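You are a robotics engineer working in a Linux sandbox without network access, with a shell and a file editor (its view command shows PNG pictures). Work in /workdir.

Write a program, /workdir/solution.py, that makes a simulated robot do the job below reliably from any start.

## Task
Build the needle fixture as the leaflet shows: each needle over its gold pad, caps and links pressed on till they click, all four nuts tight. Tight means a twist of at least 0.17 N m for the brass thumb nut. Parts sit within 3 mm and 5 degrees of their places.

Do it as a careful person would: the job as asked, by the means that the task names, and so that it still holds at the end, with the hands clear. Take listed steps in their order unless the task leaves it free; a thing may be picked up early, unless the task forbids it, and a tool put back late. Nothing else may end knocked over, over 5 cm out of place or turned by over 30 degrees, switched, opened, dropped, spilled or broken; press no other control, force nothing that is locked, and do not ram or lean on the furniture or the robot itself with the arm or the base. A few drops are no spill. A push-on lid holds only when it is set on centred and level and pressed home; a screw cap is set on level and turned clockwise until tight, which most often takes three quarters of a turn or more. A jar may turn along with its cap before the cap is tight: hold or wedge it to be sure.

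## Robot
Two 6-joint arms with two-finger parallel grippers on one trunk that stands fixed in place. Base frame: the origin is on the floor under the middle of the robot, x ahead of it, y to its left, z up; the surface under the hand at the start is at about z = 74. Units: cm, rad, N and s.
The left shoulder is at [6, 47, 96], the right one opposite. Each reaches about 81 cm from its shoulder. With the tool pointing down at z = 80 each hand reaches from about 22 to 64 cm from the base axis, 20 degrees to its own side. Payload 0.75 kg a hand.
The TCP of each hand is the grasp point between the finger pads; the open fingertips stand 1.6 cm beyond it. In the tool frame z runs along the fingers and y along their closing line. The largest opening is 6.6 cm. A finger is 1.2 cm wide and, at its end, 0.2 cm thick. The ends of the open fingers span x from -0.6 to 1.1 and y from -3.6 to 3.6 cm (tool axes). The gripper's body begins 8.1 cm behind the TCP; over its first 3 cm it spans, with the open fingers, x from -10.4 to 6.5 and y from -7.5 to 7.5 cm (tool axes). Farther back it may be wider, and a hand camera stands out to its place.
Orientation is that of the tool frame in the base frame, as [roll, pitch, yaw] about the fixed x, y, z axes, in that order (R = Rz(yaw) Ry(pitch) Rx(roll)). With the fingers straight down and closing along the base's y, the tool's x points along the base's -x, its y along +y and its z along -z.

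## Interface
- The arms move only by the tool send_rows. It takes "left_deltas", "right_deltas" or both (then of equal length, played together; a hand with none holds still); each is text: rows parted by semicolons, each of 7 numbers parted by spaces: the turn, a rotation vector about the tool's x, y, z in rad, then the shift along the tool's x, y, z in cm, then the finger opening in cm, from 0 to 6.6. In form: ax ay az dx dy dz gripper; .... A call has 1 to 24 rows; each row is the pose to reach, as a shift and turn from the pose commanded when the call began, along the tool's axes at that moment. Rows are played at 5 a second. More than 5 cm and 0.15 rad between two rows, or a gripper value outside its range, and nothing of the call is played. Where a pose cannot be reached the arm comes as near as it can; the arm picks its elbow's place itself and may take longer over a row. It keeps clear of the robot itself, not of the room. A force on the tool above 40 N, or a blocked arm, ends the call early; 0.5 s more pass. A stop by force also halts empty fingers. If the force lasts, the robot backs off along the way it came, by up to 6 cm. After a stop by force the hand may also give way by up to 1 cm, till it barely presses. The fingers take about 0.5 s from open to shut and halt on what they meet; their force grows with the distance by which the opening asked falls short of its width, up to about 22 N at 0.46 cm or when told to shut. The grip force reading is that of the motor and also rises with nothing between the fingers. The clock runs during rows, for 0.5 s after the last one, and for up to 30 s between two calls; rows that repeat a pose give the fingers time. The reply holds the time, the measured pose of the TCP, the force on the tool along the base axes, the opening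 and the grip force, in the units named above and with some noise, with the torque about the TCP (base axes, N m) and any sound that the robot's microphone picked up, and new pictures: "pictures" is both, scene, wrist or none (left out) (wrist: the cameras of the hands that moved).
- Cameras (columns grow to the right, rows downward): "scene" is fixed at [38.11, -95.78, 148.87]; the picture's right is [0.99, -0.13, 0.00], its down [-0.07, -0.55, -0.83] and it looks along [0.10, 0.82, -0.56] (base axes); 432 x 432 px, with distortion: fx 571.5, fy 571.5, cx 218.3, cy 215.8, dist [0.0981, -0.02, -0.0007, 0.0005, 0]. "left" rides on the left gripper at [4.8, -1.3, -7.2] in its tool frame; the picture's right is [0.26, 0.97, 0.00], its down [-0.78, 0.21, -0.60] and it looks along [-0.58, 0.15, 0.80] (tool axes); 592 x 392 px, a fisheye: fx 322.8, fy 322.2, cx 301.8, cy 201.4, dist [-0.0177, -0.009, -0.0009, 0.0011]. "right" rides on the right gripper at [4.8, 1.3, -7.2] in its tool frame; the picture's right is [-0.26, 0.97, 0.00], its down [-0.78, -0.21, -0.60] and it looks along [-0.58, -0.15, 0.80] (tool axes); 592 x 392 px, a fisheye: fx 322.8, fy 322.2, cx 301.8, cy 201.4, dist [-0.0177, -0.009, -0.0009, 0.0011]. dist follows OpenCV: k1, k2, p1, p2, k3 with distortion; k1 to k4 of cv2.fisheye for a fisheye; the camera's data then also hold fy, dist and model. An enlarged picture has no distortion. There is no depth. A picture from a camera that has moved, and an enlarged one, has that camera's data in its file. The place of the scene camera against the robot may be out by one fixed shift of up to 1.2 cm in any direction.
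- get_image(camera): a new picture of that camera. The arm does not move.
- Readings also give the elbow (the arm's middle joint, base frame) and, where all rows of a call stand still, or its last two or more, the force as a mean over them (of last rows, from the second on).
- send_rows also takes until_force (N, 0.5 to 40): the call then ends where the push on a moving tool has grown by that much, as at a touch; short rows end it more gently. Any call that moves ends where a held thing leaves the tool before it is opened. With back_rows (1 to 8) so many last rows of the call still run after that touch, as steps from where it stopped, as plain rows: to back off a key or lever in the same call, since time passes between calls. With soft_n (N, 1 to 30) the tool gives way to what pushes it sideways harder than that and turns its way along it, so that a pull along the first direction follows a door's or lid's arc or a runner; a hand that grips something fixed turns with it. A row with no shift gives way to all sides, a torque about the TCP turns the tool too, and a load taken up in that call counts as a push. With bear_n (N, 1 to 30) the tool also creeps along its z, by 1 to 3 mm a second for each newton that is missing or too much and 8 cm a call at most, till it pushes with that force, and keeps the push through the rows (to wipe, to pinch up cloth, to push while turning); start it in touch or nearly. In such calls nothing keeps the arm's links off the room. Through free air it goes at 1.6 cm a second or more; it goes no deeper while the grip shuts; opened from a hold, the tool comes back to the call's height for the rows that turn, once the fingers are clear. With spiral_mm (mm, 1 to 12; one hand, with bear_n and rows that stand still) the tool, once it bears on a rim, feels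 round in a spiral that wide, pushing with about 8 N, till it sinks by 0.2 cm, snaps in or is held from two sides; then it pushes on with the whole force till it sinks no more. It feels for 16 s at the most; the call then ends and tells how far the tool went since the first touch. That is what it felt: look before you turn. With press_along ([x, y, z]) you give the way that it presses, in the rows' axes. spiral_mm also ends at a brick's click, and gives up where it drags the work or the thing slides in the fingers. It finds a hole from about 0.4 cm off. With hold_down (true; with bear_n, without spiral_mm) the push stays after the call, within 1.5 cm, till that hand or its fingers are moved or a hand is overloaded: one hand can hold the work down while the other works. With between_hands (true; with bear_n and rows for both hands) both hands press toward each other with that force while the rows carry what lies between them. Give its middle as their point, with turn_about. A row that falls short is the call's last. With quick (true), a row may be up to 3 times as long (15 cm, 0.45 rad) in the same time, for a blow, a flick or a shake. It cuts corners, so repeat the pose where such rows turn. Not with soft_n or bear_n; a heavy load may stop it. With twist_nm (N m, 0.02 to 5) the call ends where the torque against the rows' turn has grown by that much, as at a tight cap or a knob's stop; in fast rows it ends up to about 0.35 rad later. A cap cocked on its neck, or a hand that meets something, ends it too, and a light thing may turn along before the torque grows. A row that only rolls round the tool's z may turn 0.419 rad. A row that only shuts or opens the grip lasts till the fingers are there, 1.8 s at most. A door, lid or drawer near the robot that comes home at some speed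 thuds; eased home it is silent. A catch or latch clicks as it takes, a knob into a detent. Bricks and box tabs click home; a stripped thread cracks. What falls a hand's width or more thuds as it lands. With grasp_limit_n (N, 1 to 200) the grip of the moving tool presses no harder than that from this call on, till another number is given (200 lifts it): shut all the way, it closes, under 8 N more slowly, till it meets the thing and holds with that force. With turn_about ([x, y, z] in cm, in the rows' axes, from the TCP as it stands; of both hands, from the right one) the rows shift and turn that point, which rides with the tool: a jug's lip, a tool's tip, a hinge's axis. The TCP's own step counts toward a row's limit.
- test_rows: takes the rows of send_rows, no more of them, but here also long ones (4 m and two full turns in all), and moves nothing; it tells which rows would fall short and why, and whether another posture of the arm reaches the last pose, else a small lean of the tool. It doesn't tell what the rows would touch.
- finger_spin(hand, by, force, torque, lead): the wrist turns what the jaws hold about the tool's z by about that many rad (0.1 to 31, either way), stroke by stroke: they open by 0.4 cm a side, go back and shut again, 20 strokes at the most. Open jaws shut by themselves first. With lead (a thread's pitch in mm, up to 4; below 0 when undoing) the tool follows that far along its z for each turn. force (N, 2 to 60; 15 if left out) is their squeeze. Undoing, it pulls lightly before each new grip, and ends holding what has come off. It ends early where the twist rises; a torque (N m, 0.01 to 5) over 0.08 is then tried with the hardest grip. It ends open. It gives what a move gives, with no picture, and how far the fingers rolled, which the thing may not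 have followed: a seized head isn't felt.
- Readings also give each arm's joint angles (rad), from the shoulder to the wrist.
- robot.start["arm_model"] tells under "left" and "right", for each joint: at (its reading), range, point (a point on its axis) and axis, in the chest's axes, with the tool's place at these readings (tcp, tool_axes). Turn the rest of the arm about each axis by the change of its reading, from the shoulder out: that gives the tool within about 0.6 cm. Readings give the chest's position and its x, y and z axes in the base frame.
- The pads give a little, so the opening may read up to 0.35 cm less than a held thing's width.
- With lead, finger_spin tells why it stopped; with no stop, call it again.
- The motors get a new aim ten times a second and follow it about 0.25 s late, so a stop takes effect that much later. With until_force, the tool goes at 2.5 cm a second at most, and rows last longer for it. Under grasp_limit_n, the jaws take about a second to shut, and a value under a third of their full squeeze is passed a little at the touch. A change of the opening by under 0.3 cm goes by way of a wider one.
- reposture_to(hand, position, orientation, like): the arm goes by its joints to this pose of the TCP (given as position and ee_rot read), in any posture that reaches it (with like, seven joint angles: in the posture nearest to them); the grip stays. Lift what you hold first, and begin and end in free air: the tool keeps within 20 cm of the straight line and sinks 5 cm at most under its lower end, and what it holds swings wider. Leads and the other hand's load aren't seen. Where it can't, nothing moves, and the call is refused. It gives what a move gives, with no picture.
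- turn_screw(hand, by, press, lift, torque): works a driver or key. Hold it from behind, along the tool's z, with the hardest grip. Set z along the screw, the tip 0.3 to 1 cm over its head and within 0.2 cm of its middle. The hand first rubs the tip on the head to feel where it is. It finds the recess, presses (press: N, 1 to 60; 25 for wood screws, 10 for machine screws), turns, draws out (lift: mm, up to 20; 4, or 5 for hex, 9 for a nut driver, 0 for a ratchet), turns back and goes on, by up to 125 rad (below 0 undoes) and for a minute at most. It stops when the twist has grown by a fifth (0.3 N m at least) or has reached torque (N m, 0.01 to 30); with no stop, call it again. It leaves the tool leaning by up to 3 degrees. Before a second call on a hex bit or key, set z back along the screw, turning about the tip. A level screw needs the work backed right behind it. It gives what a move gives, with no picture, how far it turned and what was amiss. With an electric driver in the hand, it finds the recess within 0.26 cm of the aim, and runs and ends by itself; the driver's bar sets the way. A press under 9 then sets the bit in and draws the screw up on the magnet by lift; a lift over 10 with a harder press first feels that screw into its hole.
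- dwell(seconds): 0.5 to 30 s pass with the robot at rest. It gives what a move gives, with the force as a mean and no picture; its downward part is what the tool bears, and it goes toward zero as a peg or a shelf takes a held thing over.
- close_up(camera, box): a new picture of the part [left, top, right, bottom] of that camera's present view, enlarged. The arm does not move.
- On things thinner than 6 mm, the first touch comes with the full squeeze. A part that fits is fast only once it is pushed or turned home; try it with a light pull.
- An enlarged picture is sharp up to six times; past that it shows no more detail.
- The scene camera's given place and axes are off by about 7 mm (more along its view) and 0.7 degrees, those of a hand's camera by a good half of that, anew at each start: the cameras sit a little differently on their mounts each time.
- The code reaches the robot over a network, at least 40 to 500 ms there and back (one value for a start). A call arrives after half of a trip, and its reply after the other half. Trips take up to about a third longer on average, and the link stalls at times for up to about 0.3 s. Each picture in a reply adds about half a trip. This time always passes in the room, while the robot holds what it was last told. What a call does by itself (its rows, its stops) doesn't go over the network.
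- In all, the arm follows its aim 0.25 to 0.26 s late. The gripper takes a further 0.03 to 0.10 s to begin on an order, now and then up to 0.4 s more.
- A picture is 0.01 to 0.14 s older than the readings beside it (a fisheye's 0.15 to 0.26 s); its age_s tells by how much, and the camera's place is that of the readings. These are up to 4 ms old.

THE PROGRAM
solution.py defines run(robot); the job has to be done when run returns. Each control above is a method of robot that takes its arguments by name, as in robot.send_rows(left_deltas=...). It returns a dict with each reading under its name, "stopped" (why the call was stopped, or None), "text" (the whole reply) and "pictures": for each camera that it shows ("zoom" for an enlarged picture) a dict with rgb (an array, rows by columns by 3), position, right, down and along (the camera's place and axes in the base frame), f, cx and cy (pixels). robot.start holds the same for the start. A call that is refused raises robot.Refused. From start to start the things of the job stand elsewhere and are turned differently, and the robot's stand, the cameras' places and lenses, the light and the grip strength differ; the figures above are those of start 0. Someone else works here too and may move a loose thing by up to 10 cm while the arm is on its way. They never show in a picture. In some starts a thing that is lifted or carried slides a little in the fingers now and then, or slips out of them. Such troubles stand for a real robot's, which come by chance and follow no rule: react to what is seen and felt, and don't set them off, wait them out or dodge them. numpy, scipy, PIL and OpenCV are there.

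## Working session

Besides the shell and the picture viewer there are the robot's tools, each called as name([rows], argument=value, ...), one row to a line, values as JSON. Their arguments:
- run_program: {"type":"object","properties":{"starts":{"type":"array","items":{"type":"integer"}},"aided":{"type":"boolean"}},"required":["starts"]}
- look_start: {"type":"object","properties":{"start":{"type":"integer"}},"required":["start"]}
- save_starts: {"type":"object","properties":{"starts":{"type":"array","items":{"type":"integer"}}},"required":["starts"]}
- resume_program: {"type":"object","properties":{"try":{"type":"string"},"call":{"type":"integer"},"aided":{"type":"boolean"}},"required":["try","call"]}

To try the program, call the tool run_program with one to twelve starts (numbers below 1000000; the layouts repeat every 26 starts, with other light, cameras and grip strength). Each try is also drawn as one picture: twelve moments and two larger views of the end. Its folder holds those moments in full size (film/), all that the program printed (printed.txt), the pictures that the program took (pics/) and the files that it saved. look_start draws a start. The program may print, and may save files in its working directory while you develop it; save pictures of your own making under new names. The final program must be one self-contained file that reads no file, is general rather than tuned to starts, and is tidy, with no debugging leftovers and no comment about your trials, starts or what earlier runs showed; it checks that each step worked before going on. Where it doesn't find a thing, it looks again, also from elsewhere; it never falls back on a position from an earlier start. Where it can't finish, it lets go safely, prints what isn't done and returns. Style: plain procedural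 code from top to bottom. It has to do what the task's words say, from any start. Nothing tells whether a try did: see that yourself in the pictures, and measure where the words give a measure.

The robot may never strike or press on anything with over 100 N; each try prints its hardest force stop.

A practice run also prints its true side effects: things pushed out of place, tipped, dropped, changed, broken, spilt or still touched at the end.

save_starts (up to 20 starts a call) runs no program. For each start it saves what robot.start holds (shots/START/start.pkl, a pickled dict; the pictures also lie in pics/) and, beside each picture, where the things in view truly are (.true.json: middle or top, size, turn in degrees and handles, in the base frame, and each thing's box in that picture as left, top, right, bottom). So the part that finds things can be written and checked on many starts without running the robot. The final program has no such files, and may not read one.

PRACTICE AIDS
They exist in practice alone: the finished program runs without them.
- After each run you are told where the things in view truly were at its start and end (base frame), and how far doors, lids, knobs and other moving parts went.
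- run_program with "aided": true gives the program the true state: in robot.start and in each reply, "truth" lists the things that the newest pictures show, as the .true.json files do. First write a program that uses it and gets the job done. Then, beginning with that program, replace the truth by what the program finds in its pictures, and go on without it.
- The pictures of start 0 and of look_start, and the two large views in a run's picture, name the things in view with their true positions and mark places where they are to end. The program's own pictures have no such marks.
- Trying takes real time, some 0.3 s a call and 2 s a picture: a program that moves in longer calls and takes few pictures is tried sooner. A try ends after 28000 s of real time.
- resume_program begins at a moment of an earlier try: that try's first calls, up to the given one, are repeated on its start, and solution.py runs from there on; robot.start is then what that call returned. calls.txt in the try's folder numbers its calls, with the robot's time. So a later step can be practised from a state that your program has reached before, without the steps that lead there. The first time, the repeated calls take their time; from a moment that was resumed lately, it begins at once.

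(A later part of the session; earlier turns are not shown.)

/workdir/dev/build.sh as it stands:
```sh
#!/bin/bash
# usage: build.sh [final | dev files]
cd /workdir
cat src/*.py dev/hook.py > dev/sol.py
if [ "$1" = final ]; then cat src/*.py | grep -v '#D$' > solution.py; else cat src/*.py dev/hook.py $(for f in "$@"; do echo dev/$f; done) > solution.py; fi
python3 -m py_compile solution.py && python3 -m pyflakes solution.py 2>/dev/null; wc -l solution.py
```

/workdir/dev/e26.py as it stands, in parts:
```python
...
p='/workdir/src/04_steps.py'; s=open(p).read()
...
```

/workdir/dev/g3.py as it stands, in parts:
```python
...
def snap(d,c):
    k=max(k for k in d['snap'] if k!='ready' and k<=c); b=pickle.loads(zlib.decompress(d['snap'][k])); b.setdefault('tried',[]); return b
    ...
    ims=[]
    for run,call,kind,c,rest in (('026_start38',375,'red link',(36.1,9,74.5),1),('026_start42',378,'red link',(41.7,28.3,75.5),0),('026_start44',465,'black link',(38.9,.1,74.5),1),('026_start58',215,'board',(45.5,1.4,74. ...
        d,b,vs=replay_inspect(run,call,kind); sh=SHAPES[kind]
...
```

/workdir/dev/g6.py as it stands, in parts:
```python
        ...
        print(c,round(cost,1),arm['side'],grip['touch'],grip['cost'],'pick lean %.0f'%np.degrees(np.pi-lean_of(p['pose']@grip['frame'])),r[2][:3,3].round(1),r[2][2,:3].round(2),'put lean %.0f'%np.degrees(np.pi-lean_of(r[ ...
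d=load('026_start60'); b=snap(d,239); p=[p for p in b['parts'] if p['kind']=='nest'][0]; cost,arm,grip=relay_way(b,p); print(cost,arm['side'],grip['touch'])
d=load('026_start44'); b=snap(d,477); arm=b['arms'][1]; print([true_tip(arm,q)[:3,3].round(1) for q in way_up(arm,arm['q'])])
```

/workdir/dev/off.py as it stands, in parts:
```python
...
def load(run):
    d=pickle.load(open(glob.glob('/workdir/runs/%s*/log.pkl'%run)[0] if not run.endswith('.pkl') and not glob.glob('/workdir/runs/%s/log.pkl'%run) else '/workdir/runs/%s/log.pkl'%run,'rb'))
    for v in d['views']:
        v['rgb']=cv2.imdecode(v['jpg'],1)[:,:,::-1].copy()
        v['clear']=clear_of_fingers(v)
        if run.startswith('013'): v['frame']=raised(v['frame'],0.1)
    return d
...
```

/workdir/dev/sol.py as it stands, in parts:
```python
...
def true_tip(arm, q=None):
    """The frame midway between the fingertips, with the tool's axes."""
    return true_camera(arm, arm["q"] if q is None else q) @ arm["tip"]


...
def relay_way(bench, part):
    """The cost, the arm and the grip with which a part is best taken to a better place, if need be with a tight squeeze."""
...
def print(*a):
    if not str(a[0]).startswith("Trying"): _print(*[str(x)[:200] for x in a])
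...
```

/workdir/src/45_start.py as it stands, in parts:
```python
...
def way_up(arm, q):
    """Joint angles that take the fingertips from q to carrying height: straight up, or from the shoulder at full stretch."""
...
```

```bash
cd /workdir/src; cat 00_head.py 03_parts.py 04_steps.py 05_dots.py 10_geom.py 20_arm.py
```

```text
"""Builds the needle fixture.  Lengths are in cm and angles in rad."""
from functools import cache
from itertools import product

import cv2
import numpy as np
from numpy.linalg import inv
from scipy import fft
from scipy.spatial import cKDTree
from scipy.spatial.transform import Rotation

# The arms.
JOINTS = [0, 1, 3, 4, 5, 6]
OPEN = 6.6
TIP_IN_TOOL = (0.3, 0.0, 1.6)
LAG_LOW = np.array([-2.5, -0.66, -13.0, -3.0, -4.0, -2.5]) / 1000
LAG_HIGH = np.array([2.5, -0.1, -3.0, 3.0, 3.0, 2.5]) / 1000
STIFFNESS = 28500
ERROR_SPREAD = np.array([0.015, 0.01, 0.02, 0.05, 0.05, 0.05, 0.7, 0.7, 0.7, 0.006, 0.006, 0.006,
                         0.7, 0.7, 0.4, 0.006, 0.006, 0.003, 0.004, 0.006, 0.006])
ARM_NOISE = np.repeat([0.02, 0.001], 3)
# One finger, from the middle of its tip's inner edge: its outline, and solids that hold it.
FINGER_OUTLINE = [[0.495, 0.018, 0.018], [-0.495, 0.0, -0.018], [0.486, 0.175, 0.049],
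                  [1.123, 1.51, -3.1], [-1.601, 0.307, -3.1]]
FINGER_HULLS = [
    [[0.5, 0, 0], [-0.5, 0, 0], [0.5, 0.18, 0.05], [-0.5, 0.18, 0.05], [1.35, 0.4, -4.2], [1.35, 2.0, -4.2],
     [-2.0, 0.4, -4.2], [-2.0, 2.0, -4.2]],
    [[1.5, 0.4, -4.2], [1.5, 3.0, -4.2], [-2.0, 0.4, -4.2], [-2.0, 3.0, -4.2], [2.0, 0.4, -7.5], [2.0, 3.0, -7.5],
     [-3.0, 0.6, -7.5], [-3.0, 3.0, -7.5]],
]
# Points on the gripper's body, its motor and its camera, and on their way in.
HAND_BODY = [point for xs, half, count, zs in (((-3, 0, 2.5), 7.5, 7, (-9.7,)), ((-3, 2.5), 7.5, 5, (-12.7, -17.7)),
                                               ((-7.5, -5.2), 2.0, 3, (-9.7,)), ((-10.4,), 2.0, 3, (-11, -18)),
                                               ((3.5,), 2.8, 3, (-7.3,)), ((6.5,), 2.8, 3, (-8.5, -11, -16.5)))
             for point in product(xs, np.linspace(-half, half, count), zs)]

# The pictures: the least slope of an edge, and the merits from which a part is faint, likely, found and sure.
EDGE_SLOPE = 0.6
FAINT = 0.38
LIKELY = 0.52
FOUND = 0.57
SURE = 0.66

# The bench and the base.
TABLE = 74.0
PLATE_TOP = TABLE + 1.1
PLATE_HALF = np.array([7.5, 10.0])
AHEAD = np.array([52.0, 0.0, PLATE_TOP])
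CARRY = TABLE + 10
OWN_STAND = 24.0
# Distance, angle ahead of the fingers, lean, turn and roll of the views that measure an arm.
CALIBRATION_VIEWS = [(34, 0.55, 0.1, 0.0, 0.0), (28, 0.5, 0.15, -0.6, 0.2), (25, 0.3, 0.5, -0.3, -0.2),
                     (30, 0.15, 0.6, 0.2, 0.1), (26, 0.5, 0.1, 0.5, -0.2), (38, 0.75, -0.1, 0.2, 0.0),
                     (25, 0.6, 0.0, -0.1, 0.0), (30, 0.4, 0.3, 0.4, 0.0), (30, 0.4, 0.3, -0.4, 0.0),
                     (34, 0.3, 0.5, 0.0, 0.0)]
# Places round the base over which the table is searched.
SURVEY = [(8, 0), (-6, 14), (8, 14), (8, 27), (-6, 27), (-20, 27), (-20, 14),
          (-20, 0), (-20, -14), (-20, -27), (-6, -27), (8, -27), (8, -14), (-6, -14)]
# The map of the table: its corner, its size in cells, and the heights at which it tells what is solid.
MAP_LOW = np.array([18.0, -62.0])
MAP_SIZE = (280, 496)
CELL = 0.25
LEVELS = np.arange(1.0, 15.0)

# The parts.  A solid is (x, y, bottom, top, radius) or (x, y, bottom, top, half along x, half along y);
# a mark is an outline on one: (x, y, z, radius) or (x, y, z, half along x, half along y).
# "period" is the turn about z after which a part looks the same; "rests" are (roll, pitch, height) as it may lie.
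QUARTER = np.pi / 2
SHAPES = {
    "nest": {"colour": "blue", "count": 1, "period": np.pi, "rests": [(0, 0, 0)],
             "solids": [(0, 0, 0, 1.24, 4.75, 2.83), (5.6, 0, 0, 1.24, 0.935), (-5.6, 0, 0, 1.24, 0.935)],
             "marks": [(0, 0, 1.24, 4.35, 2.5), (5.6, 0, 1.24, 0.33), (-5.6, 0, 1.24, 0.33)]},
    "board": {"colour": "red", "count": 1, "period": 2 * np.pi, "rests": [(0, 0, 0)],
              "solids": [(0, 0, 0, 0.16, 4.3, 2.39), (0, -0.9, 0.16, 1.64, 1.09, 0.735)],
              "marks": [(x, 1.6, 0.17, 0.295) for x in (-3, -1, 1, 3)]},
    "cap": {"colour": "white", "count": 2, "period": 0, "rests": [(0, 0, 0), (0, 2.04, 0), (0, np.pi, 0)],
            "solids": [(0, 0, 0, 0.25, 1.6), (0, 0, 0.25, 1.68, 0.785)], "marks": []},
    "pillar": {"colour": "steel", "count": 4, "period": 0, "rests": [(0, 0, 0), (0, QUARTER, 0)],
               "solids": [(0, 0, 0.07, 2.33, 0.79), (0, 0, 0, 2.4, 0.72)], "marks": [(0, 0, 2.4, 0.37), (0, 0, 0, 0.37)]},
    "nut": {"colour": "brass", "count": 4, "period": 0, "rests": [(0, 0, 0), (0, QUARTER, 0), (0, np.pi, 0)],
            "solids": [(0, 0, 0.82, 1.85, 1.19), (0, 0, 0, 0.82, 0.82)],
            "marks": [(0, 0, 1.93, 1.07), (0, 0, 1.93, 0.335), (0, 0, 0, 0.335)]},
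}
for COLOUR in ("red", "black"):
    SHAPES[COLOUR + " link"] = {
        "colour": COLOUR, "count": 1, "period": np.pi, "rests": [(0, 0, 0), (QUARTER, 0, 0), (np.pi, 0, 0), (0, QUARTER, 0)],
        "solids": [(0, 0, 1.2, 2.95, 1.45, 0.53), (0.95, 0, 0, 1.18, 0.15), (-0.95, 0, 0, 1.18, 0.15)],
        "marks": [(0, 0, 3.05, 1.33, 0.39)]}
for COLOUR, LENGTH in (("red", 8.1), ("yellow", 7.02), ("green", 7.02), ("black", 8.1)):
    SHAPES[COLOUR + " arm"] = {
        "colour": COLOUR, "count": 1, "period": 2 * np.pi,
        "rests": [(0, -0.16, 0), (0, 0, 0.9), (QUARTER, 0.07, 0), (0, -0.55, 0)],
        "solids": [(0, 0, 0, 0.89, 0.895), ((LENGTH + 0.85) / 2, 0, 0.02, 0.86, (LENGTH - 0.85) / 2, 0.285),
                   (LENGTH - 0.28, 0, -1.19, 0.02, 0.09)],
        "marks": [(0, 0, 0.89, 0.34), (0, 0, 0, 0.34)]}
# Ranges of log(red / green), log(blue / green) and log(brightness) for each colour.
COLOURS = {
    "red": [(0.4, 3), (-0.15, 0.6), (3, 6)], "yellow": [(-0.05, 0.35), (-2, -0.3), (3.5, 6)],
    "brass": [(-0.05, 0.4), (-2, -0.25), (3.5, 6)], "green": [(-2, -0.35), (-0.8, -0.08), (3, 6)],
    "blue": [(-0.7, -0.18), (0.07, 0.7), (4.4, 6)], "black": [(-0.25, 0.1), (-0.1, 0.3), (0, 4.7)],
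    "white": [(-0.15, 0.08), (-0.08, 0.15), (5.0, 6)], "steel": [(-0.25, 0.1), (-0.1, 0.3), (4.0, 6)],
}
RANDOM = np.random.default_rng(0)

# The base, in its own axes, from the top of its plate.
STUDS = [(5.2, y) for y in (7.2, 2.4, -2.4, -7.2)]
PINS = [(-3, y) for y in (5.6, -5.6)]
SOCKETS = [(-6.2, y) for y in (8.75, 6.85, -6.85, -8.75)]
ARM_YAWS = [np.arctan2(pad - y, -1.4 - x) for (x, y), pad in zip(STUDS, (3, 1, -1, -3))]
BASE = {"solids": [(0, 0, -1.1, 0, *PLATE_HALF)] + [(*at, 0, 4.0, 0.3) for at in STUDS] + [(*at, 0, 2.2, 0.3) for at in PINS]
        + [(*at, 0, 1.15, 0.55) for at in SOCKETS]
        + [(x + 3 * np.cos(yaw), y + 3 * np.sin(yaw), 0, 3.25, 0.75) for (x, y), yaw in zip(STUDS, ARM_YAWS)]}
# The leaflet's steps: a part, its x, y, z and yaw on the base, and how far over that it first touches.
STEPS = ([("nest", (-3, 0, 0, QUARTER), 2.2), ("board", (-3, 0, 1.0, -QUARTER), 0.25)]
         + [("cap", (*at, 1.24, 0), 1.0) for at in PINS]
         + [("red link", (-6.2, 7.8, 0, QUARTER), 1.15), ("black link", (-6.2, -7.8, 0, QUARTER), 1.15)]
         + [("pillar", (*at, 0, 0), 4.0) for at in STUDS]
         + [(colour + " arm", (*at, 2.4, yaw), 1.6)
            for colour, at, yaw in zip(("red", "yellow", "green", "black"), STUDS, ARM_YAWS)]
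         + [("nut", (*at, 3.3, 0), 0.7) for at in STUDS])
WIDE = ("nest", "board")
SNAPS = ("cap", "red link", "black link")
# The twist at which a nut counts as tight, and the fingertips' height over its seat while they turn it.
NUT_TWIST = 0.21
NUT_GRIP = 0.8

# Ways to hold a part: where the pads touch, where the fingertips then are (across and past that), the widths along
# y and z there, the hand's headings, its largest lean, its rolls, and a cost; from 5 on the part can't be fitted so.
# For reach or room, the hand may come at some with a skew (tilt, turn and shift) that the shutting fingers take out.
ROUND = np.arange(36) * np.pi / 18
ALONG = np.array([0, np.pi])
SIDES = np.arange(4) * QUARTER
SQUARE = [(0, 0, 0)]
TURNED = SQUARE + [(0, way * turn, 0) for way in (-1, 1) for turn in (0.25, 0.5, 0.75)]
SKEWED = TURNED + [(turn, 0, 0) for _, turn, _ in TURNED[1:]]
ASIDE = SQUARE + [(way * tilt, 0, way * shift) for way in (-1, 1) for tilt, shift in ((0.28, 0), (0, 1.25), (0, 1.7))]
GRIPS = {
    "nest": [((x, 0, 0.75), (0, 0.45), (5.66, 0), ALONG, 0.8, [0], SQUARE, abs(x) / 4) for x in (0, -2.4, 2.4)]
            + [((x, 0, 0.7), (0, 0.5), (1.87, 0), ALONG, 0.5, [0], SQUARE, 12) for x in (-5.75, 5.75)],
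    "board": [((0, -0.9, 1.1), (0, 0.5), (1.47, 0), ALONG, 0.9, [0], TURNED, 0),
              ((0, -0.9, 1.1), (0, 0.5), (2.18, 0), ALONG + QUARTER, 0.9, [0], SQUARE, 0.5)],
    "cap": [((0, 0, 1.15), (0, 0.45), (1.57, 0), ROUND, 0.9, [0], ASIDE, 0),
            ((0, 0, 0.12), (0, 0.3), (3.2, 0), ROUND, 3.2, [0], SQUARE, 7)],
    "pillar": [((0, 0, 1.7), (0, 0.6), (1.58, 0), ROUND, 2.5, [0], ASIDE, 0),
               ((0, 0, 1.8), (0, 0.2), (1.58, 0), ROUND, 0.9, [0], SQUARE, 14)],
    "nut": [((0, 0, 1.3), (0.33, 1.0), (2.38, 0), ROUND, 0, [0], SQUARE, 0),
            ((0, 0, 1.35), (0, 0.6), (2.38, 0), ROUND, 3.2, [0], ASIDE, 5),
            ((0, 0, 1.35), (0, 0.25), (2.38, 0), ROUND, 0.9, [0], SQUARE, 14),
            ((0, 0, 0.35), (0, 0.25), (1.64, 0), ROUND, 3.2, [0], SQUARE, 14)],
    "link": [((0, 0, 2.4), (0, 0.5), (1.08, 0), ALONG, 1.7, [0], TURNED, 0),
             ((0, 0, 2.2), (0, 0.4), (2.98, 0), ALONG + QUARTER, 3.2, [0], SQUARE, 1)],
    "arm": [((0, 0, 0.55), (0, 0.3), (1.79, 0), np.pi + np.array([0, -0.4, 0.4]), 0.9, [0], SQUARE, 0),
            ((0, 0, 0.55), (0, 0.3), (1.79, 0), [0, -0.4, 0.4], 0.9, [0], SQUARE, 5),
            ((0, 0, 0.44), (0, 0.2), (1.79, 0.89), ALONG, 0.9, SIDES[1:], SQUARE, 5),
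            ((0, 0, 0.44), (0, -0.35), (1.79, 0.89), ALONG, 0.5, SIDES[1::2], SQUARE, 13),
            ((2.0, 0, 0.44), (0, 0.25), (0.57, 0.84), ALONG, 0.9, SIDES, SKEWED, 7),
            ((4.5, 0, 0.44), (0, 0.25), (0.57, 0.84), ALONG, 0.9, SIDES, SKEWED, 7)],
    "socket": [((0, 0, 0.7), (0, 0.4), (1.1, 0), ROUND, 0.9, [0], SQUARE, 0)],
}
# How a held part may have moved: its slide along the fingers, the spread of x, y, z, pitch and swivel, and a doubt.
SLIDES = [(0.0, (0.12, 0.02, 0.0, 0.0, 0.05), 0.0), (0.1, (0.15, 0.02, 0.15, 0.0, 0.05), 0.03),
          (0.5, (0.2, 0.02, 0.2, 0.0, 0.05), 0.03), (0.1, (0.25, 0.02, 0.25, 0.12, 0.15), 0.14)]
# Solder dots printed on the base, in hundredths of a cm from its middle.
DOTS = np.reshape([
    -689, 462, -615, -29, -600, -382, -572, 622, -565, 133, -556, 20, -545, -93, -532, 502, -515,
    -110, -512, 50, -482, -11, -473, -237, -472, -544, -466, 940, -465, -344, -435, 48, -422, -695,
    -416, 62, -406, -455, -390, -572, -378, 778, -357, -866, -342, -4, -336, -800, -333, 382, -329,
    121, -328, -354, -326, -456, -319, -375, -304, -839, -304, -623, -298, 792, -295, -28, -255,
    703, -245, 26, -231, 538, -219, -186, -213, -940, -205, -396, -204, 410, -199, 435, -198, -252,
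    -197, -732, -185, 304, -162, -364, -152, -137, -152, -567, -138, 844, -122, -550, -113, 59,
    -110, -909, -95, -464, -87, 850, -81, 132, -63, 6, -49, -297, -46, -940, -33, 27, -15, 93, -15,
    -819, 4, -610, 20, -640, 43, -719, 45, -611, 54, 247, 78, -238, 82, 118, 85, 200, 87, 292, 87,
    -480, 88, 775, 115, 332, 116, 622, 121, -793, 127, -554, 127, -408, 128, -281, 131, -453, 139,
    230, 145, 586, 153, -371, 157, -107, 178, 372, 182, 310, 187, -584, 202, -354, 261, -441, 274,
    -906, 281, 409, 321, -747, 333, 732, 335, 476, 335, -210, 336, 142, 337, -37, 354, 419, 382,
    -197, 392, 556, 403, 895, 409, -719, 411, -400, 413, -750, 415, 303, 418, -98, 420, 589, 422,
    63, 454, -394, 466, -596, 467, -533, 481, 706, 483, -757, 483, 532, 534, -628, 545, 877, 551,
    -20, 569, -638, 574, -299, 591, 306, 596, 551, 599, 448, 605, -529, 619, 388, 622, 548, 648,
    592, 652, 801, 674, 941,
], (-1, 2)) / 100
DOTS = np.c_[DOTS, np.zeros(len(DOTS))]


# ---------------------------------------------------------------- geometry

def rot(vector):
    return cv2.Rodrigues(np.asarray(vector, float))[0]


def rot_z(angle):
    return rot([0, 0, angle])


def rot_vector(R):
    return Rotation.from_matrix(R).as_rotvec()


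def frame(p=(0, 0, 0), R=None):
    T = np.eye(4)
    T[:3, 3] = p
    if R is not None:
        T[:3, :3] = R
    return T


def flat_frame(x, y, z, yaw=0.0):
    return frame((x, y, z), rot_z(yaw))


def step_frame(x):
    """The frame that shifts by x[:3] and turns by x[3:6]."""
    return frame(x[:3], rot(x[3:6]))


def frame_step(T):
    return np.r_[T[:3, 3], rot_vector(T[:3, :3])]


def shifted(T, shift):
    return frame(T[:3, 3] + shift, T[:3, :3])


def raised(T, height):
    return shifted(T, np.array([0, 0, height]))


def apply(T, points):
    return np.asarray(points, float) @ T[:3, :3].T + T[:3, 3]


def yaw_of(T):
    return np.arctan2(T[1, 0], T[0, 0])


def lean_of(T):
    return np.arccos(np.clip(T[2, 2], -1, 1))


def wrap(angle):
    return (angle + np.pi) % (2 * np.pi) - np.pi


def squared_up(R):
    u, _, v = np.linalg.svd(np.asarray(R, float))
    return u @ v


def blend(A, B, t):
    turn = rot_vector(A[:3, :3].T @ B[:3, :3])
    return frame(A[:3, 3] + t * (B[:3, 3] - A[:3, 3]), A[:3, :3] @ rot(t * turn))


def hand_frame(tip, yaw=0.0, lean=0.0):
    """Fingertips at tip, pointing down and leaning forward along the heading yaw."""
    return frame(tip, rot_z(yaw) @ rot([0, -lean, 0]) @ np.diag([-1.0, 1.0, -1.0]))


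def solve(residual, x, scale, rounds=4, step=1e-5):
    """Least squares on residual(x) = (misses, priors), trusting misses over scale less; gives x and its information."""
    x = np.array(x, float)
    for _ in range(rounds):
        misses, priors = residual(x)
        r = np.r_[misses, priors]
        weight = np.r_[1 / np.sqrt(1 + (misses / scale) ** 2), np.ones(len(priors))]
        J = np.array([(np.concatenate(residual(x + step * e)) - r) * weight / step for e in np.eye(len(x))]).T
        x = x - np.linalg.lstsq(J, r * weight, rcond=None)[0]
    return x, J.T @ J


# ---------------------------------------------------------------- arm model

def new_arm(robot, side):
    start = robot.start
    model = start["arm_model"][side]
    chest = np.array(start["chest position"], float)
    axes = np.array(model["axis"], float)[JOINTS]
    tool = frame(np.array(model["tcp"]) + chest, squared_up(np.transpose(model["tool_axes"])))
    picture = start["pictures"][side]
    arm = {
        "side": side, "sign": 1 if side == "left" else -1,
        "zero": np.array(model["at"])[JOINTS], "range": np.array(model["range"])[JOINTS],
        "points": np.array(model["point"])[JOINTS] + chest,
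        "axes": axes / np.linalg.norm(axes, axis=1, keepdims=True),
        "tool": tool, "aim": tool, "q": np.array(model["at"])[JOINTS], "grip": OPEN,
        "lens": {key: picture[key] for key in ("f", "fy", "cx", "cy", "dist", "model")},
        "size": picture["rgb"].shape[1::-1],
        "mounts": [inv(tool) @ picture_frame(picture)],
        "errors": np.zeros(len(ERROR_SPREAD)), "sights": [],
        "width": OPEN, "held": None, "adrift": True, "clicked": False,
    }
    arm["mount"] = arm["mounts"][0]
    arm["tip"] = inv(arm["mount"]) @ frame(TIP_IN_TOOL)
    return arm


def picture_frame(picture):
    axes = np.transpose([picture["right"], picture["down"], picture["along"]])
    return frame(picture["position"], squared_up(axes))


def forward(arm, q):
    """The tool's frame as the motors read it, and its Jacobian."""
    R, t = np.eye(3), np.zeros(3)
    axes, points = np.empty((6, 3)), np.empty((6, 3))
    for j, turn in enumerate(q - arm["zero"]):
        axis, point = arm["axes"][j], arm["points"][j]
        axes[j], points[j] = R @ axis, R @ point + t
        Q = rot(axis * turn)
        t, R = t + R @ (point - Q @ point), R @ Q
    T = frame(t, R) @ arm["tool"]
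    return T, np.r_[np.cross(axes, T[:3, 3] - points).T, axes.T]


def true_camera(arm, q, errors=None):
    """The camera's true frame: joint offsets, sag, the camera's mount and the arm's foot."""
    e = arm["errors"] if errors is None else errors
    T, J = forward(arm, q + e[:6])
    sag = J @ (np.r_[0, e[17:21], 0] * J[2] / 30)
    T = frame(T[:3, 3] + sag[:3], rot(sag[3:]) @ T[:3, :3])
    lean = rot([e[15], e[16], 0])
    shoulder = arm["points"][1]
    return frame(shoulder - lean @ shoulder + e[12:15], lean) @ T @ step_frame(e[6:12]) @ arm["mount"]


def true_tip(arm, q=None):
    """The frame midway between the fingertips, with the tool's axes."""
    return true_camera(arm, arm["q"] if q is None else q) @ arm["tip"]


def rough_joints(arm, tips):
    """Joint readings, elbow up, for any number of fingertip frames, from the lengths of the links."""
    e = arm["errors"]
    tools = tips @ inv(step_frame(e[6:12]) @ arm["mount"] @ arm["tip"])
    shoulder, elbow, wrist = arm["points"][[1, 2, 4]]
    upper, fore, hand = np.linalg.norm([elbow - shoulder, wrist - elbow, arm["tool"][:3, 3] - wrist], axis=1)
    x, y, z = np.moveaxis(tools[..., :3, 3] - tools[..., :3, 2] * hand - shoulder - e[12:15], -1, 0)
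    span = np.sqrt(x * x + y * y + z * z)
    bend = np.arccos(np.clip((span ** 2 - upper ** 2 - fore ** 2) / (2 * upper * fore), -1, 1))
    tilt = np.arccos(z / span) - np.arctan2(fore * np.sin(bend), upper + fore * np.cos(bend))
    offset = np.arccos((elbow - shoulder)[2] / upper) - arm["zero"][1]
    heading = np.arctan2(y, x)
    side = np.stack([-np.sin(heading), np.cos(heading), 0 * x], axis=-1)
    sine = np.sin(tilt + bend)
    along = np.stack([sine * np.cos(heading), sine * np.sin(heading), np.cos(tilt + bend)], axis=-1)
    along, side, up = [(v[..., None] * tools[..., :3, :3]).sum(axis=-2) for v in (along, side, np.cross(along, side))]
    return np.stack([heading * arm["axes"][0, 2], tilt - offset, bend + offset,
                     arm["sign"] * np.arctan2(-side[..., 2], -up[..., 2]), np.arccos(np.clip(along[..., 2], -1, 1)),
                     arm["sign"] * np.arctan2(-along[..., 1], -along[..., 0])], axis=-1) - e[:6]


def read_joints(arm, T, q):
    """Joint angles near q at which the motors read the tool frame T."""
    for _ in range(3):
        T0, J = forward(arm, q)
        q = q + np.linalg.solve(J, np.r_[T[:3, 3] - T0[:3, 3], rot_vector(T[:3, :3] @ T0[:3, :3].T)])
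    return q


def joints_for(arm, tip, near=None):
    """Joint readings that truly put the fingertips at the frame tip, or None."""
    q = rough_joints(arm, tip) if near is None else near
    for _ in range(12 if margin_of(arm, q) > -0.3 else 0):
        T = true_tip(arm, q)
        tool, J = forward(arm, q)
        turn = rot_vector(tip[:3, :3] @ T[:3, :3].T)
        shift = tip[:3, 3] - T[:3, 3] - np.cross(turn, T[:3, 3] - tool[:3, 3])
        change = np.linalg.lstsq(J, np.r_[shift, turn], rcond=None)[0]
        q = q + change * min(1.0, 0.3 / (np.abs(change).max() + 1e-9))
        if np.abs(change).max() < 1e-4:
            return q
    return None


def margin_of(arm, q):
    """How far the joints are from their stops and from a straight elbow or wrist, in rad."""
    if q is None:
        return -1.0
    low = np.maximum(arm["range"][:, 0] + 0.08, [-9, -9, 0.55, -1.9, 0.3, -9])
    high = np.minimum(arm["range"][:, 1] - [0, 0.01, 0, 0, 0.05, 0.08], [9, 9, 9, 1.9, 9, 9])
    return np.minimum(q - low, high - q).min(axis=-1)


# ---------------------------------------------------------------- moving

def take_reply(arm, reply):
    side = arm["side"]
    tool = frame(reply[side + "_position"], Rotation.from_euler("xyz", reply[side + "_ee_rot"]).as_matrix())
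    q = np.array(reply[side + "_joint angles"])[JOINTS]
    T, J = forward(arm, q)
    miss = np.r_[tool[:3, 3] - T[:3, 3], rot_vector(tool[:3, :3] @ T[:3, :3].T), np.zeros(6)]
    weight = np.repeat([100, 1500, 1000, 1000], 3)
    arm["q"] = q + np.linalg.lstsq(np.r_[J, np.eye(6)] * weight[:, None], miss * weight, rcond=None)[0]
    arm["width"] = reply[side + "_grip_width"]
    arm["clicked"] |= "snap" in reply["text"] or "click" in reply["text"]
    arm["reply"] = reply  #D
    if reply["stopped"]:
        arm.update(aim=forward(arm, lead(arm, arm["q"], 0))[0], adrift=True)


def lead(arm, q, way):
    """The command that makes the joints pass q against friction; way runs from -1 to 1 for each."""
    lag = (LAG_LOW + LAG_HIGH) / 2 + way * (LAG_HIGH - LAG_LOW) / 2
    lag[1] *= abs(forward(arm, q)[1][2, 1])
    return q + lag


def send(robot, arm, steps, grips, **options):
    """Sends rows of a shift and a turn each; gives the reason if the call stopped early."""
    rows = [np.r_[step[3:].round(3), step[:3].round(2), round(float(grip), 2)] for step, grip in zip(steps, grips)]
    text = ";".join(" ".join("%.3f" % value for value in row) for row in rows)
    reply = robot.send_rows(**{arm["side"] + "_deltas": text}, pictures="none", **options)
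    arm["aim"] = arm["aim"] @ frame(rows[-1][3:6], rot(rows[-1][:3]))
    arm["grip"] = rows[-1][6]
    take_reply(arm, reply)
    return reply["stopped"]


def play(robot, arm, commands, grip=None):
    """Sends joint commands, with more rows before the first if that is far off."""
    poses = [forward(arm, q)[0] for q in commands]
    gap = frame_step(inv(arm["aim"]) @ poses[0])
    count = int(max(np.linalg.norm(gap[:3]) / 4.5, np.linalg.norm(gap[3:]) / 0.14)) + 1
    poses = [blend(arm["aim"], poses[0], i / count) for i in range(1, count)] + poses
    for first in range(0, len(poses), 24):
        steps = [frame_step(inv(arm["aim"]) @ pose) for pose in poses[first:first + 24]]
        stopped = send(robot, arm, steps, [arm["grip"] if grip is None else grip] * len(steps))
        if stopped:
            raise RuntimeError(stopped)


def take_command(robot, arm, q):
    """Commands a pose outright, so that the rows that follow start from a known one."""
    T = forward(arm, lead(arm, q, 0))[0]
    angles = Rotation.from_matrix(T[:3, :3]).as_euler("xyz")
    reply = robot.reposture_to(hand=arm["side"], position=T[:3, 3].tolist(), orientation=angles.tolist(),
                               like=np.insert(q, 2, 0).tolist())
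    arm.update(aim=T, adrift=False)
    take_reply(arm, reply)


def commands_along(arm, path, stride, swing=0.13):
    """Rows through the joint path, no longer than stride (cm) and swing (rad)."""
    out = []
    for a, b in zip(path, path[1:]):
        frames = [forward(arm, a + (b - a) * t)[0] for t in np.linspace(0, 1, 5)]
        steps = np.array([frame_step(inv(A) @ B) for A, B in zip(frames, frames[1:])])
        shift, turn = np.linalg.norm(steps[:, :3], axis=1).max(), np.linalg.norm(steps[:, 3:], axis=1).max()
        count = int(np.ceil(max(4 * shift / stride, 4 * turn / swing, 1e-6)))
        way = np.clip((b - a) / 0.002, -1, 1)
        out += [lead(arm, a + (b - a) * (i + 1) / count, way) for i in range(count)]
    return out


def follow(robot, arm, path, stride=4.0, grip=None):
    """Moves from where the arm is through the joint path, and eases off at its end."""
    commands = commands_along(arm, [arm["q"]] + list(path), stride)
    eased = (commands[-1] + lead(arm, path[-1], 0)) / 2
    play(robot, arm, commands + [commands[-1], eased], grip)
```

```bash
cd /workdir/dev; cat > g7.py <<'E'
from g3 import *
d=load('026_start60')
for c in (229,208,200):
    try:
        b=snap(d,c); p=[p for p in b['parts'] if p['kind']=='nest'][0]; cost,arm,grip=relay_way(b,p); print(c,cost,arm and arm['side'],grip and grip['touch'])
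    except Exception as e: print(c,repr(e))
d=load('026_start44'); b=snap(d,477); arm=b['arms'][1]; print([true_tip(arm,q)[:3,3].round(1) for q in way_up(arm,arm['q'])])
E
timeout 300 python3 g7.py; cd ../src; cat 45_start.py
```

```text
229 IndexError('list index out of range')
208 5.2324188501561935 left [0.   0.   0.75]
200 5.208143581331135 left [0.   0.   0.75]
[array([40.9,  2.9, 77.6]), array([40.9,  2.9, 80.1]), array([41.2,  2.5, 81.8]), array([41.4,  2.2, 83.5]), array([41.4,  2.2, 84. ])]


# ---------------------------------------------------------------- getting about

def heading_to(arm, point):
    offset = np.asarray(point)[:2] - arm["points"][1, :2]
    return np.arctan2(offset[1], offset[0])


def reach_to(arm, point):
    return np.linalg.norm(np.asarray(point)[:2] - arm["points"][1, :2])


def viewpoint(arm, target, distance, ahead, lean=0.0, turn=0.0, roll=0.0):
    """The fingertips' frame from which the camera sees target so far off, at an angle ahead of the fingers."""
    hand = hand_frame((0, 0, 0), heading_to(arm, target) + turn, lean) @ frame(R=rot([roll, 0, 0]))
    camera = inv(arm["tip"])[:3, 3]
    way = np.array([-np.sin(ahead), -camera[1] / 10, np.cos(ahead)])
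    return shifted(hand, target - hand[:3, :3] @ (camera + distance * way))


def straight_path(arm, q, tip):
    """Joint angles along the straight line from where q puts the fingertips to the frame tip."""
    start, path = true_tip(arm, q), []
    step = frame_step(inv(start) @ tip)
    count = int(max(np.linalg.norm(step[:3]) / 2.5, np.linalg.norm(step[3:]) / 0.2)) + 1
    for t in np.linspace(0, 1, count + 1)[1:]:
        q = joints_for(arm, blend(start, tip, t), q)
        if margin_of(arm, q) < -0.25:
            raise RuntimeError("out of the %s arm's reach" % arm["side"])
        path.append(q)
    return path


def glide(robot, arm, tip, stride=2.5, grip=None):
    follow(robot, arm, straight_path(arm, arm["q"], tip), stride, grip)


def lifted(tip):
    return raised(tip, max(0.0, CARRY - tip[2, 3]))


def way_up(arm, q):
    """Joint angles that take the fingertips from q to carrying height: straight up, or from the shoulder at full stretch."""
    path = [q]
    while true_tip(arm, path[-1])[2, 3] < CARRY - 0.05:
        tip = true_tip(arm, path[-1])
        higher = joints_for(arm, raised(tip, min(2.5, CARRY - tip[2, 3])), path[-1])
        path.append(higher if margin_of(arm, higher) > -0.15 else path[-1] - [0, 0.03, 0, 0, 0, 0])
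    return path


def move_over(robot, arm, tip, grip=None):
    """Goes up, across and down to tip."""
    end = joints_for(arm, tip)
    if margin_of(arm, end) < -0.25:
        raise RuntimeError("out of the %s arm's reach" % arm["side"])
    path, down = way_up(arm, arm["q"]), way_up(arm, end)[::-1]
    if arm["adrift"]:
        follow(robot, arm, path)
        take_command(robot, arm, arm["q"])
        path = [arm["q"]]
    start, change = path[-1], down[0] - path[-1]
    for t in np.linspace(0, 1, int(np.abs(change).max() / 0.5) + 2)[1:-1]:
        path.append(way_up(arm, start + t * change)[-1])
    follow(robot, arm, path + down, 4.0, grip)


def home_of(arm):
    place = np.array([28, 38 * arm["sign"], 98])
    return hand_frame(place, heading_to(arm, place))


def send_home(robot, arms):
    for arm in arms:
        if np.linalg.norm((true_tip(arm) - home_of(arm))[:3, 3]) > 5:
            move_over(robot, arm, home_of(arm))
            arm["adrift"] = True


def call_on(robot, bench, arm):
    """Gets the other arm out of this one's way."""
    send_home(robot, [other for other in bench["arms"] if other is not arm])
    return arm


def nearest_arm(bench, point):
    return min(bench["arms"], key=lambda arm: reach_to(arm, point))


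def view_from(robot, arm, target, distance, ahead, lean=0.0, turn=0.0, roll=0.0):
    """Takes the camera to a viewpoint, leaning further if it is out of reach."""
    for more in np.radians([0, 8, 16, 24, 32, 40, 48]):
        tip = viewpoint(arm, target, distance, ahead, lean + more, turn, roll)
        tip = lifted(tip)
        if margin_of(arm, joints_for(arm, tip)) > 0.02:
            move_over(robot, arm, tip, OPEN)
            return True
    return False


# ---------------------------------------------------------------- finding the base, and each arm's errors

def start_view(robot, arm):
    picture = robot.start["pictures"][arm["side"]]
    return new_view(picture, arm, picture_frame(picture))


def scene_view(picture):
    view = {key: picture[key] for key in ("rgb", "f", "cx", "cy")}
    clear = np.pad(np.ones(np.subtract(view["rgb"].shape[:2], 2), np.float32), 1)
    return dict(view, frame=picture_frame(picture), clear=clear)


def add_sight(bench, arm, view, rough=False):
    sight = sight_plate(view, bench["plate"], rough)
    if sight is not None:
        arm["sights"].append(dict(sight, plate=bench["plate"]))
    return sight


def locate_base(robot, bench, arm, guess):
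    """Finds the base near guess by its colour, or where it was last, and makes sure of it by its dots."""
    for distance, lean, turn in ((36, 0.0, 0.0), (32, 0.3, -0.4), (40, 0.2, 0.4)):
        if not view_from(robot, arm, guess, distance, 0.55, lean, turn):
            continue
        plates = [plate for plate in (find_plate([look(robot, arm)], guess), bench["plate"]) if plate is not None]
        if not plates:
            continue
        guess = plates[0][:3, 3]
        view = look(robot, arm, plate_corners(plates[0]))
        for turn, plate in product(np.radians([0, 15, -15, 180, 90, -90]), plates):
            sight = sight_plate(view, plate @ frame(R=rot_z(turn)), rough=True)
            if sight is not None:
                seen = view["frame"] @ inv(sight["frame"])
                bench["plate"] = flat_frame(seen[0, 3], seen[1, 3], PLATE_TOP, yaw_of(seen))
                arm["sights"].append(dict(sight, plate=bench["plate"]))
                refit(bench, arm, True)
                return True
    return False


def calibrate(robot, bench, arm, move_plate, count):
    """Looks at the base from several sides and fits the arm's errors to what is seen; gives the views that counted."""
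    views = []
    for pose in CALIBRATION_VIEWS:
        if len(views) < count and view_from(robot, arm, bench["plate"][:3, 3], *pose):
            view = look(robot, arm, plate_corners(bench["plate"], -1.0))
            if add_sight(bench, arm, view, rough=len(arm["sights"]) < 3) or add_sight(bench, arm, view, rough=True):
                views.append(view)
                refit(bench, arm, move_plate)
    return views


def look_down(robot, arm, target, turn=0.0):
    """A wide picture of the table round target, or None if the arm can't get over it."""
    target = np.r_[target[:2], TABLE]
    if not view_from(robot, arm, target, 34, 0.33, 0.0, turn):
        return None
    return dict(look(robot, arm, [target], least=140), target=target)
```

```bash
cd /workdir; dev/build.sh x_drop.py
```

```text
2667 solution.py
```

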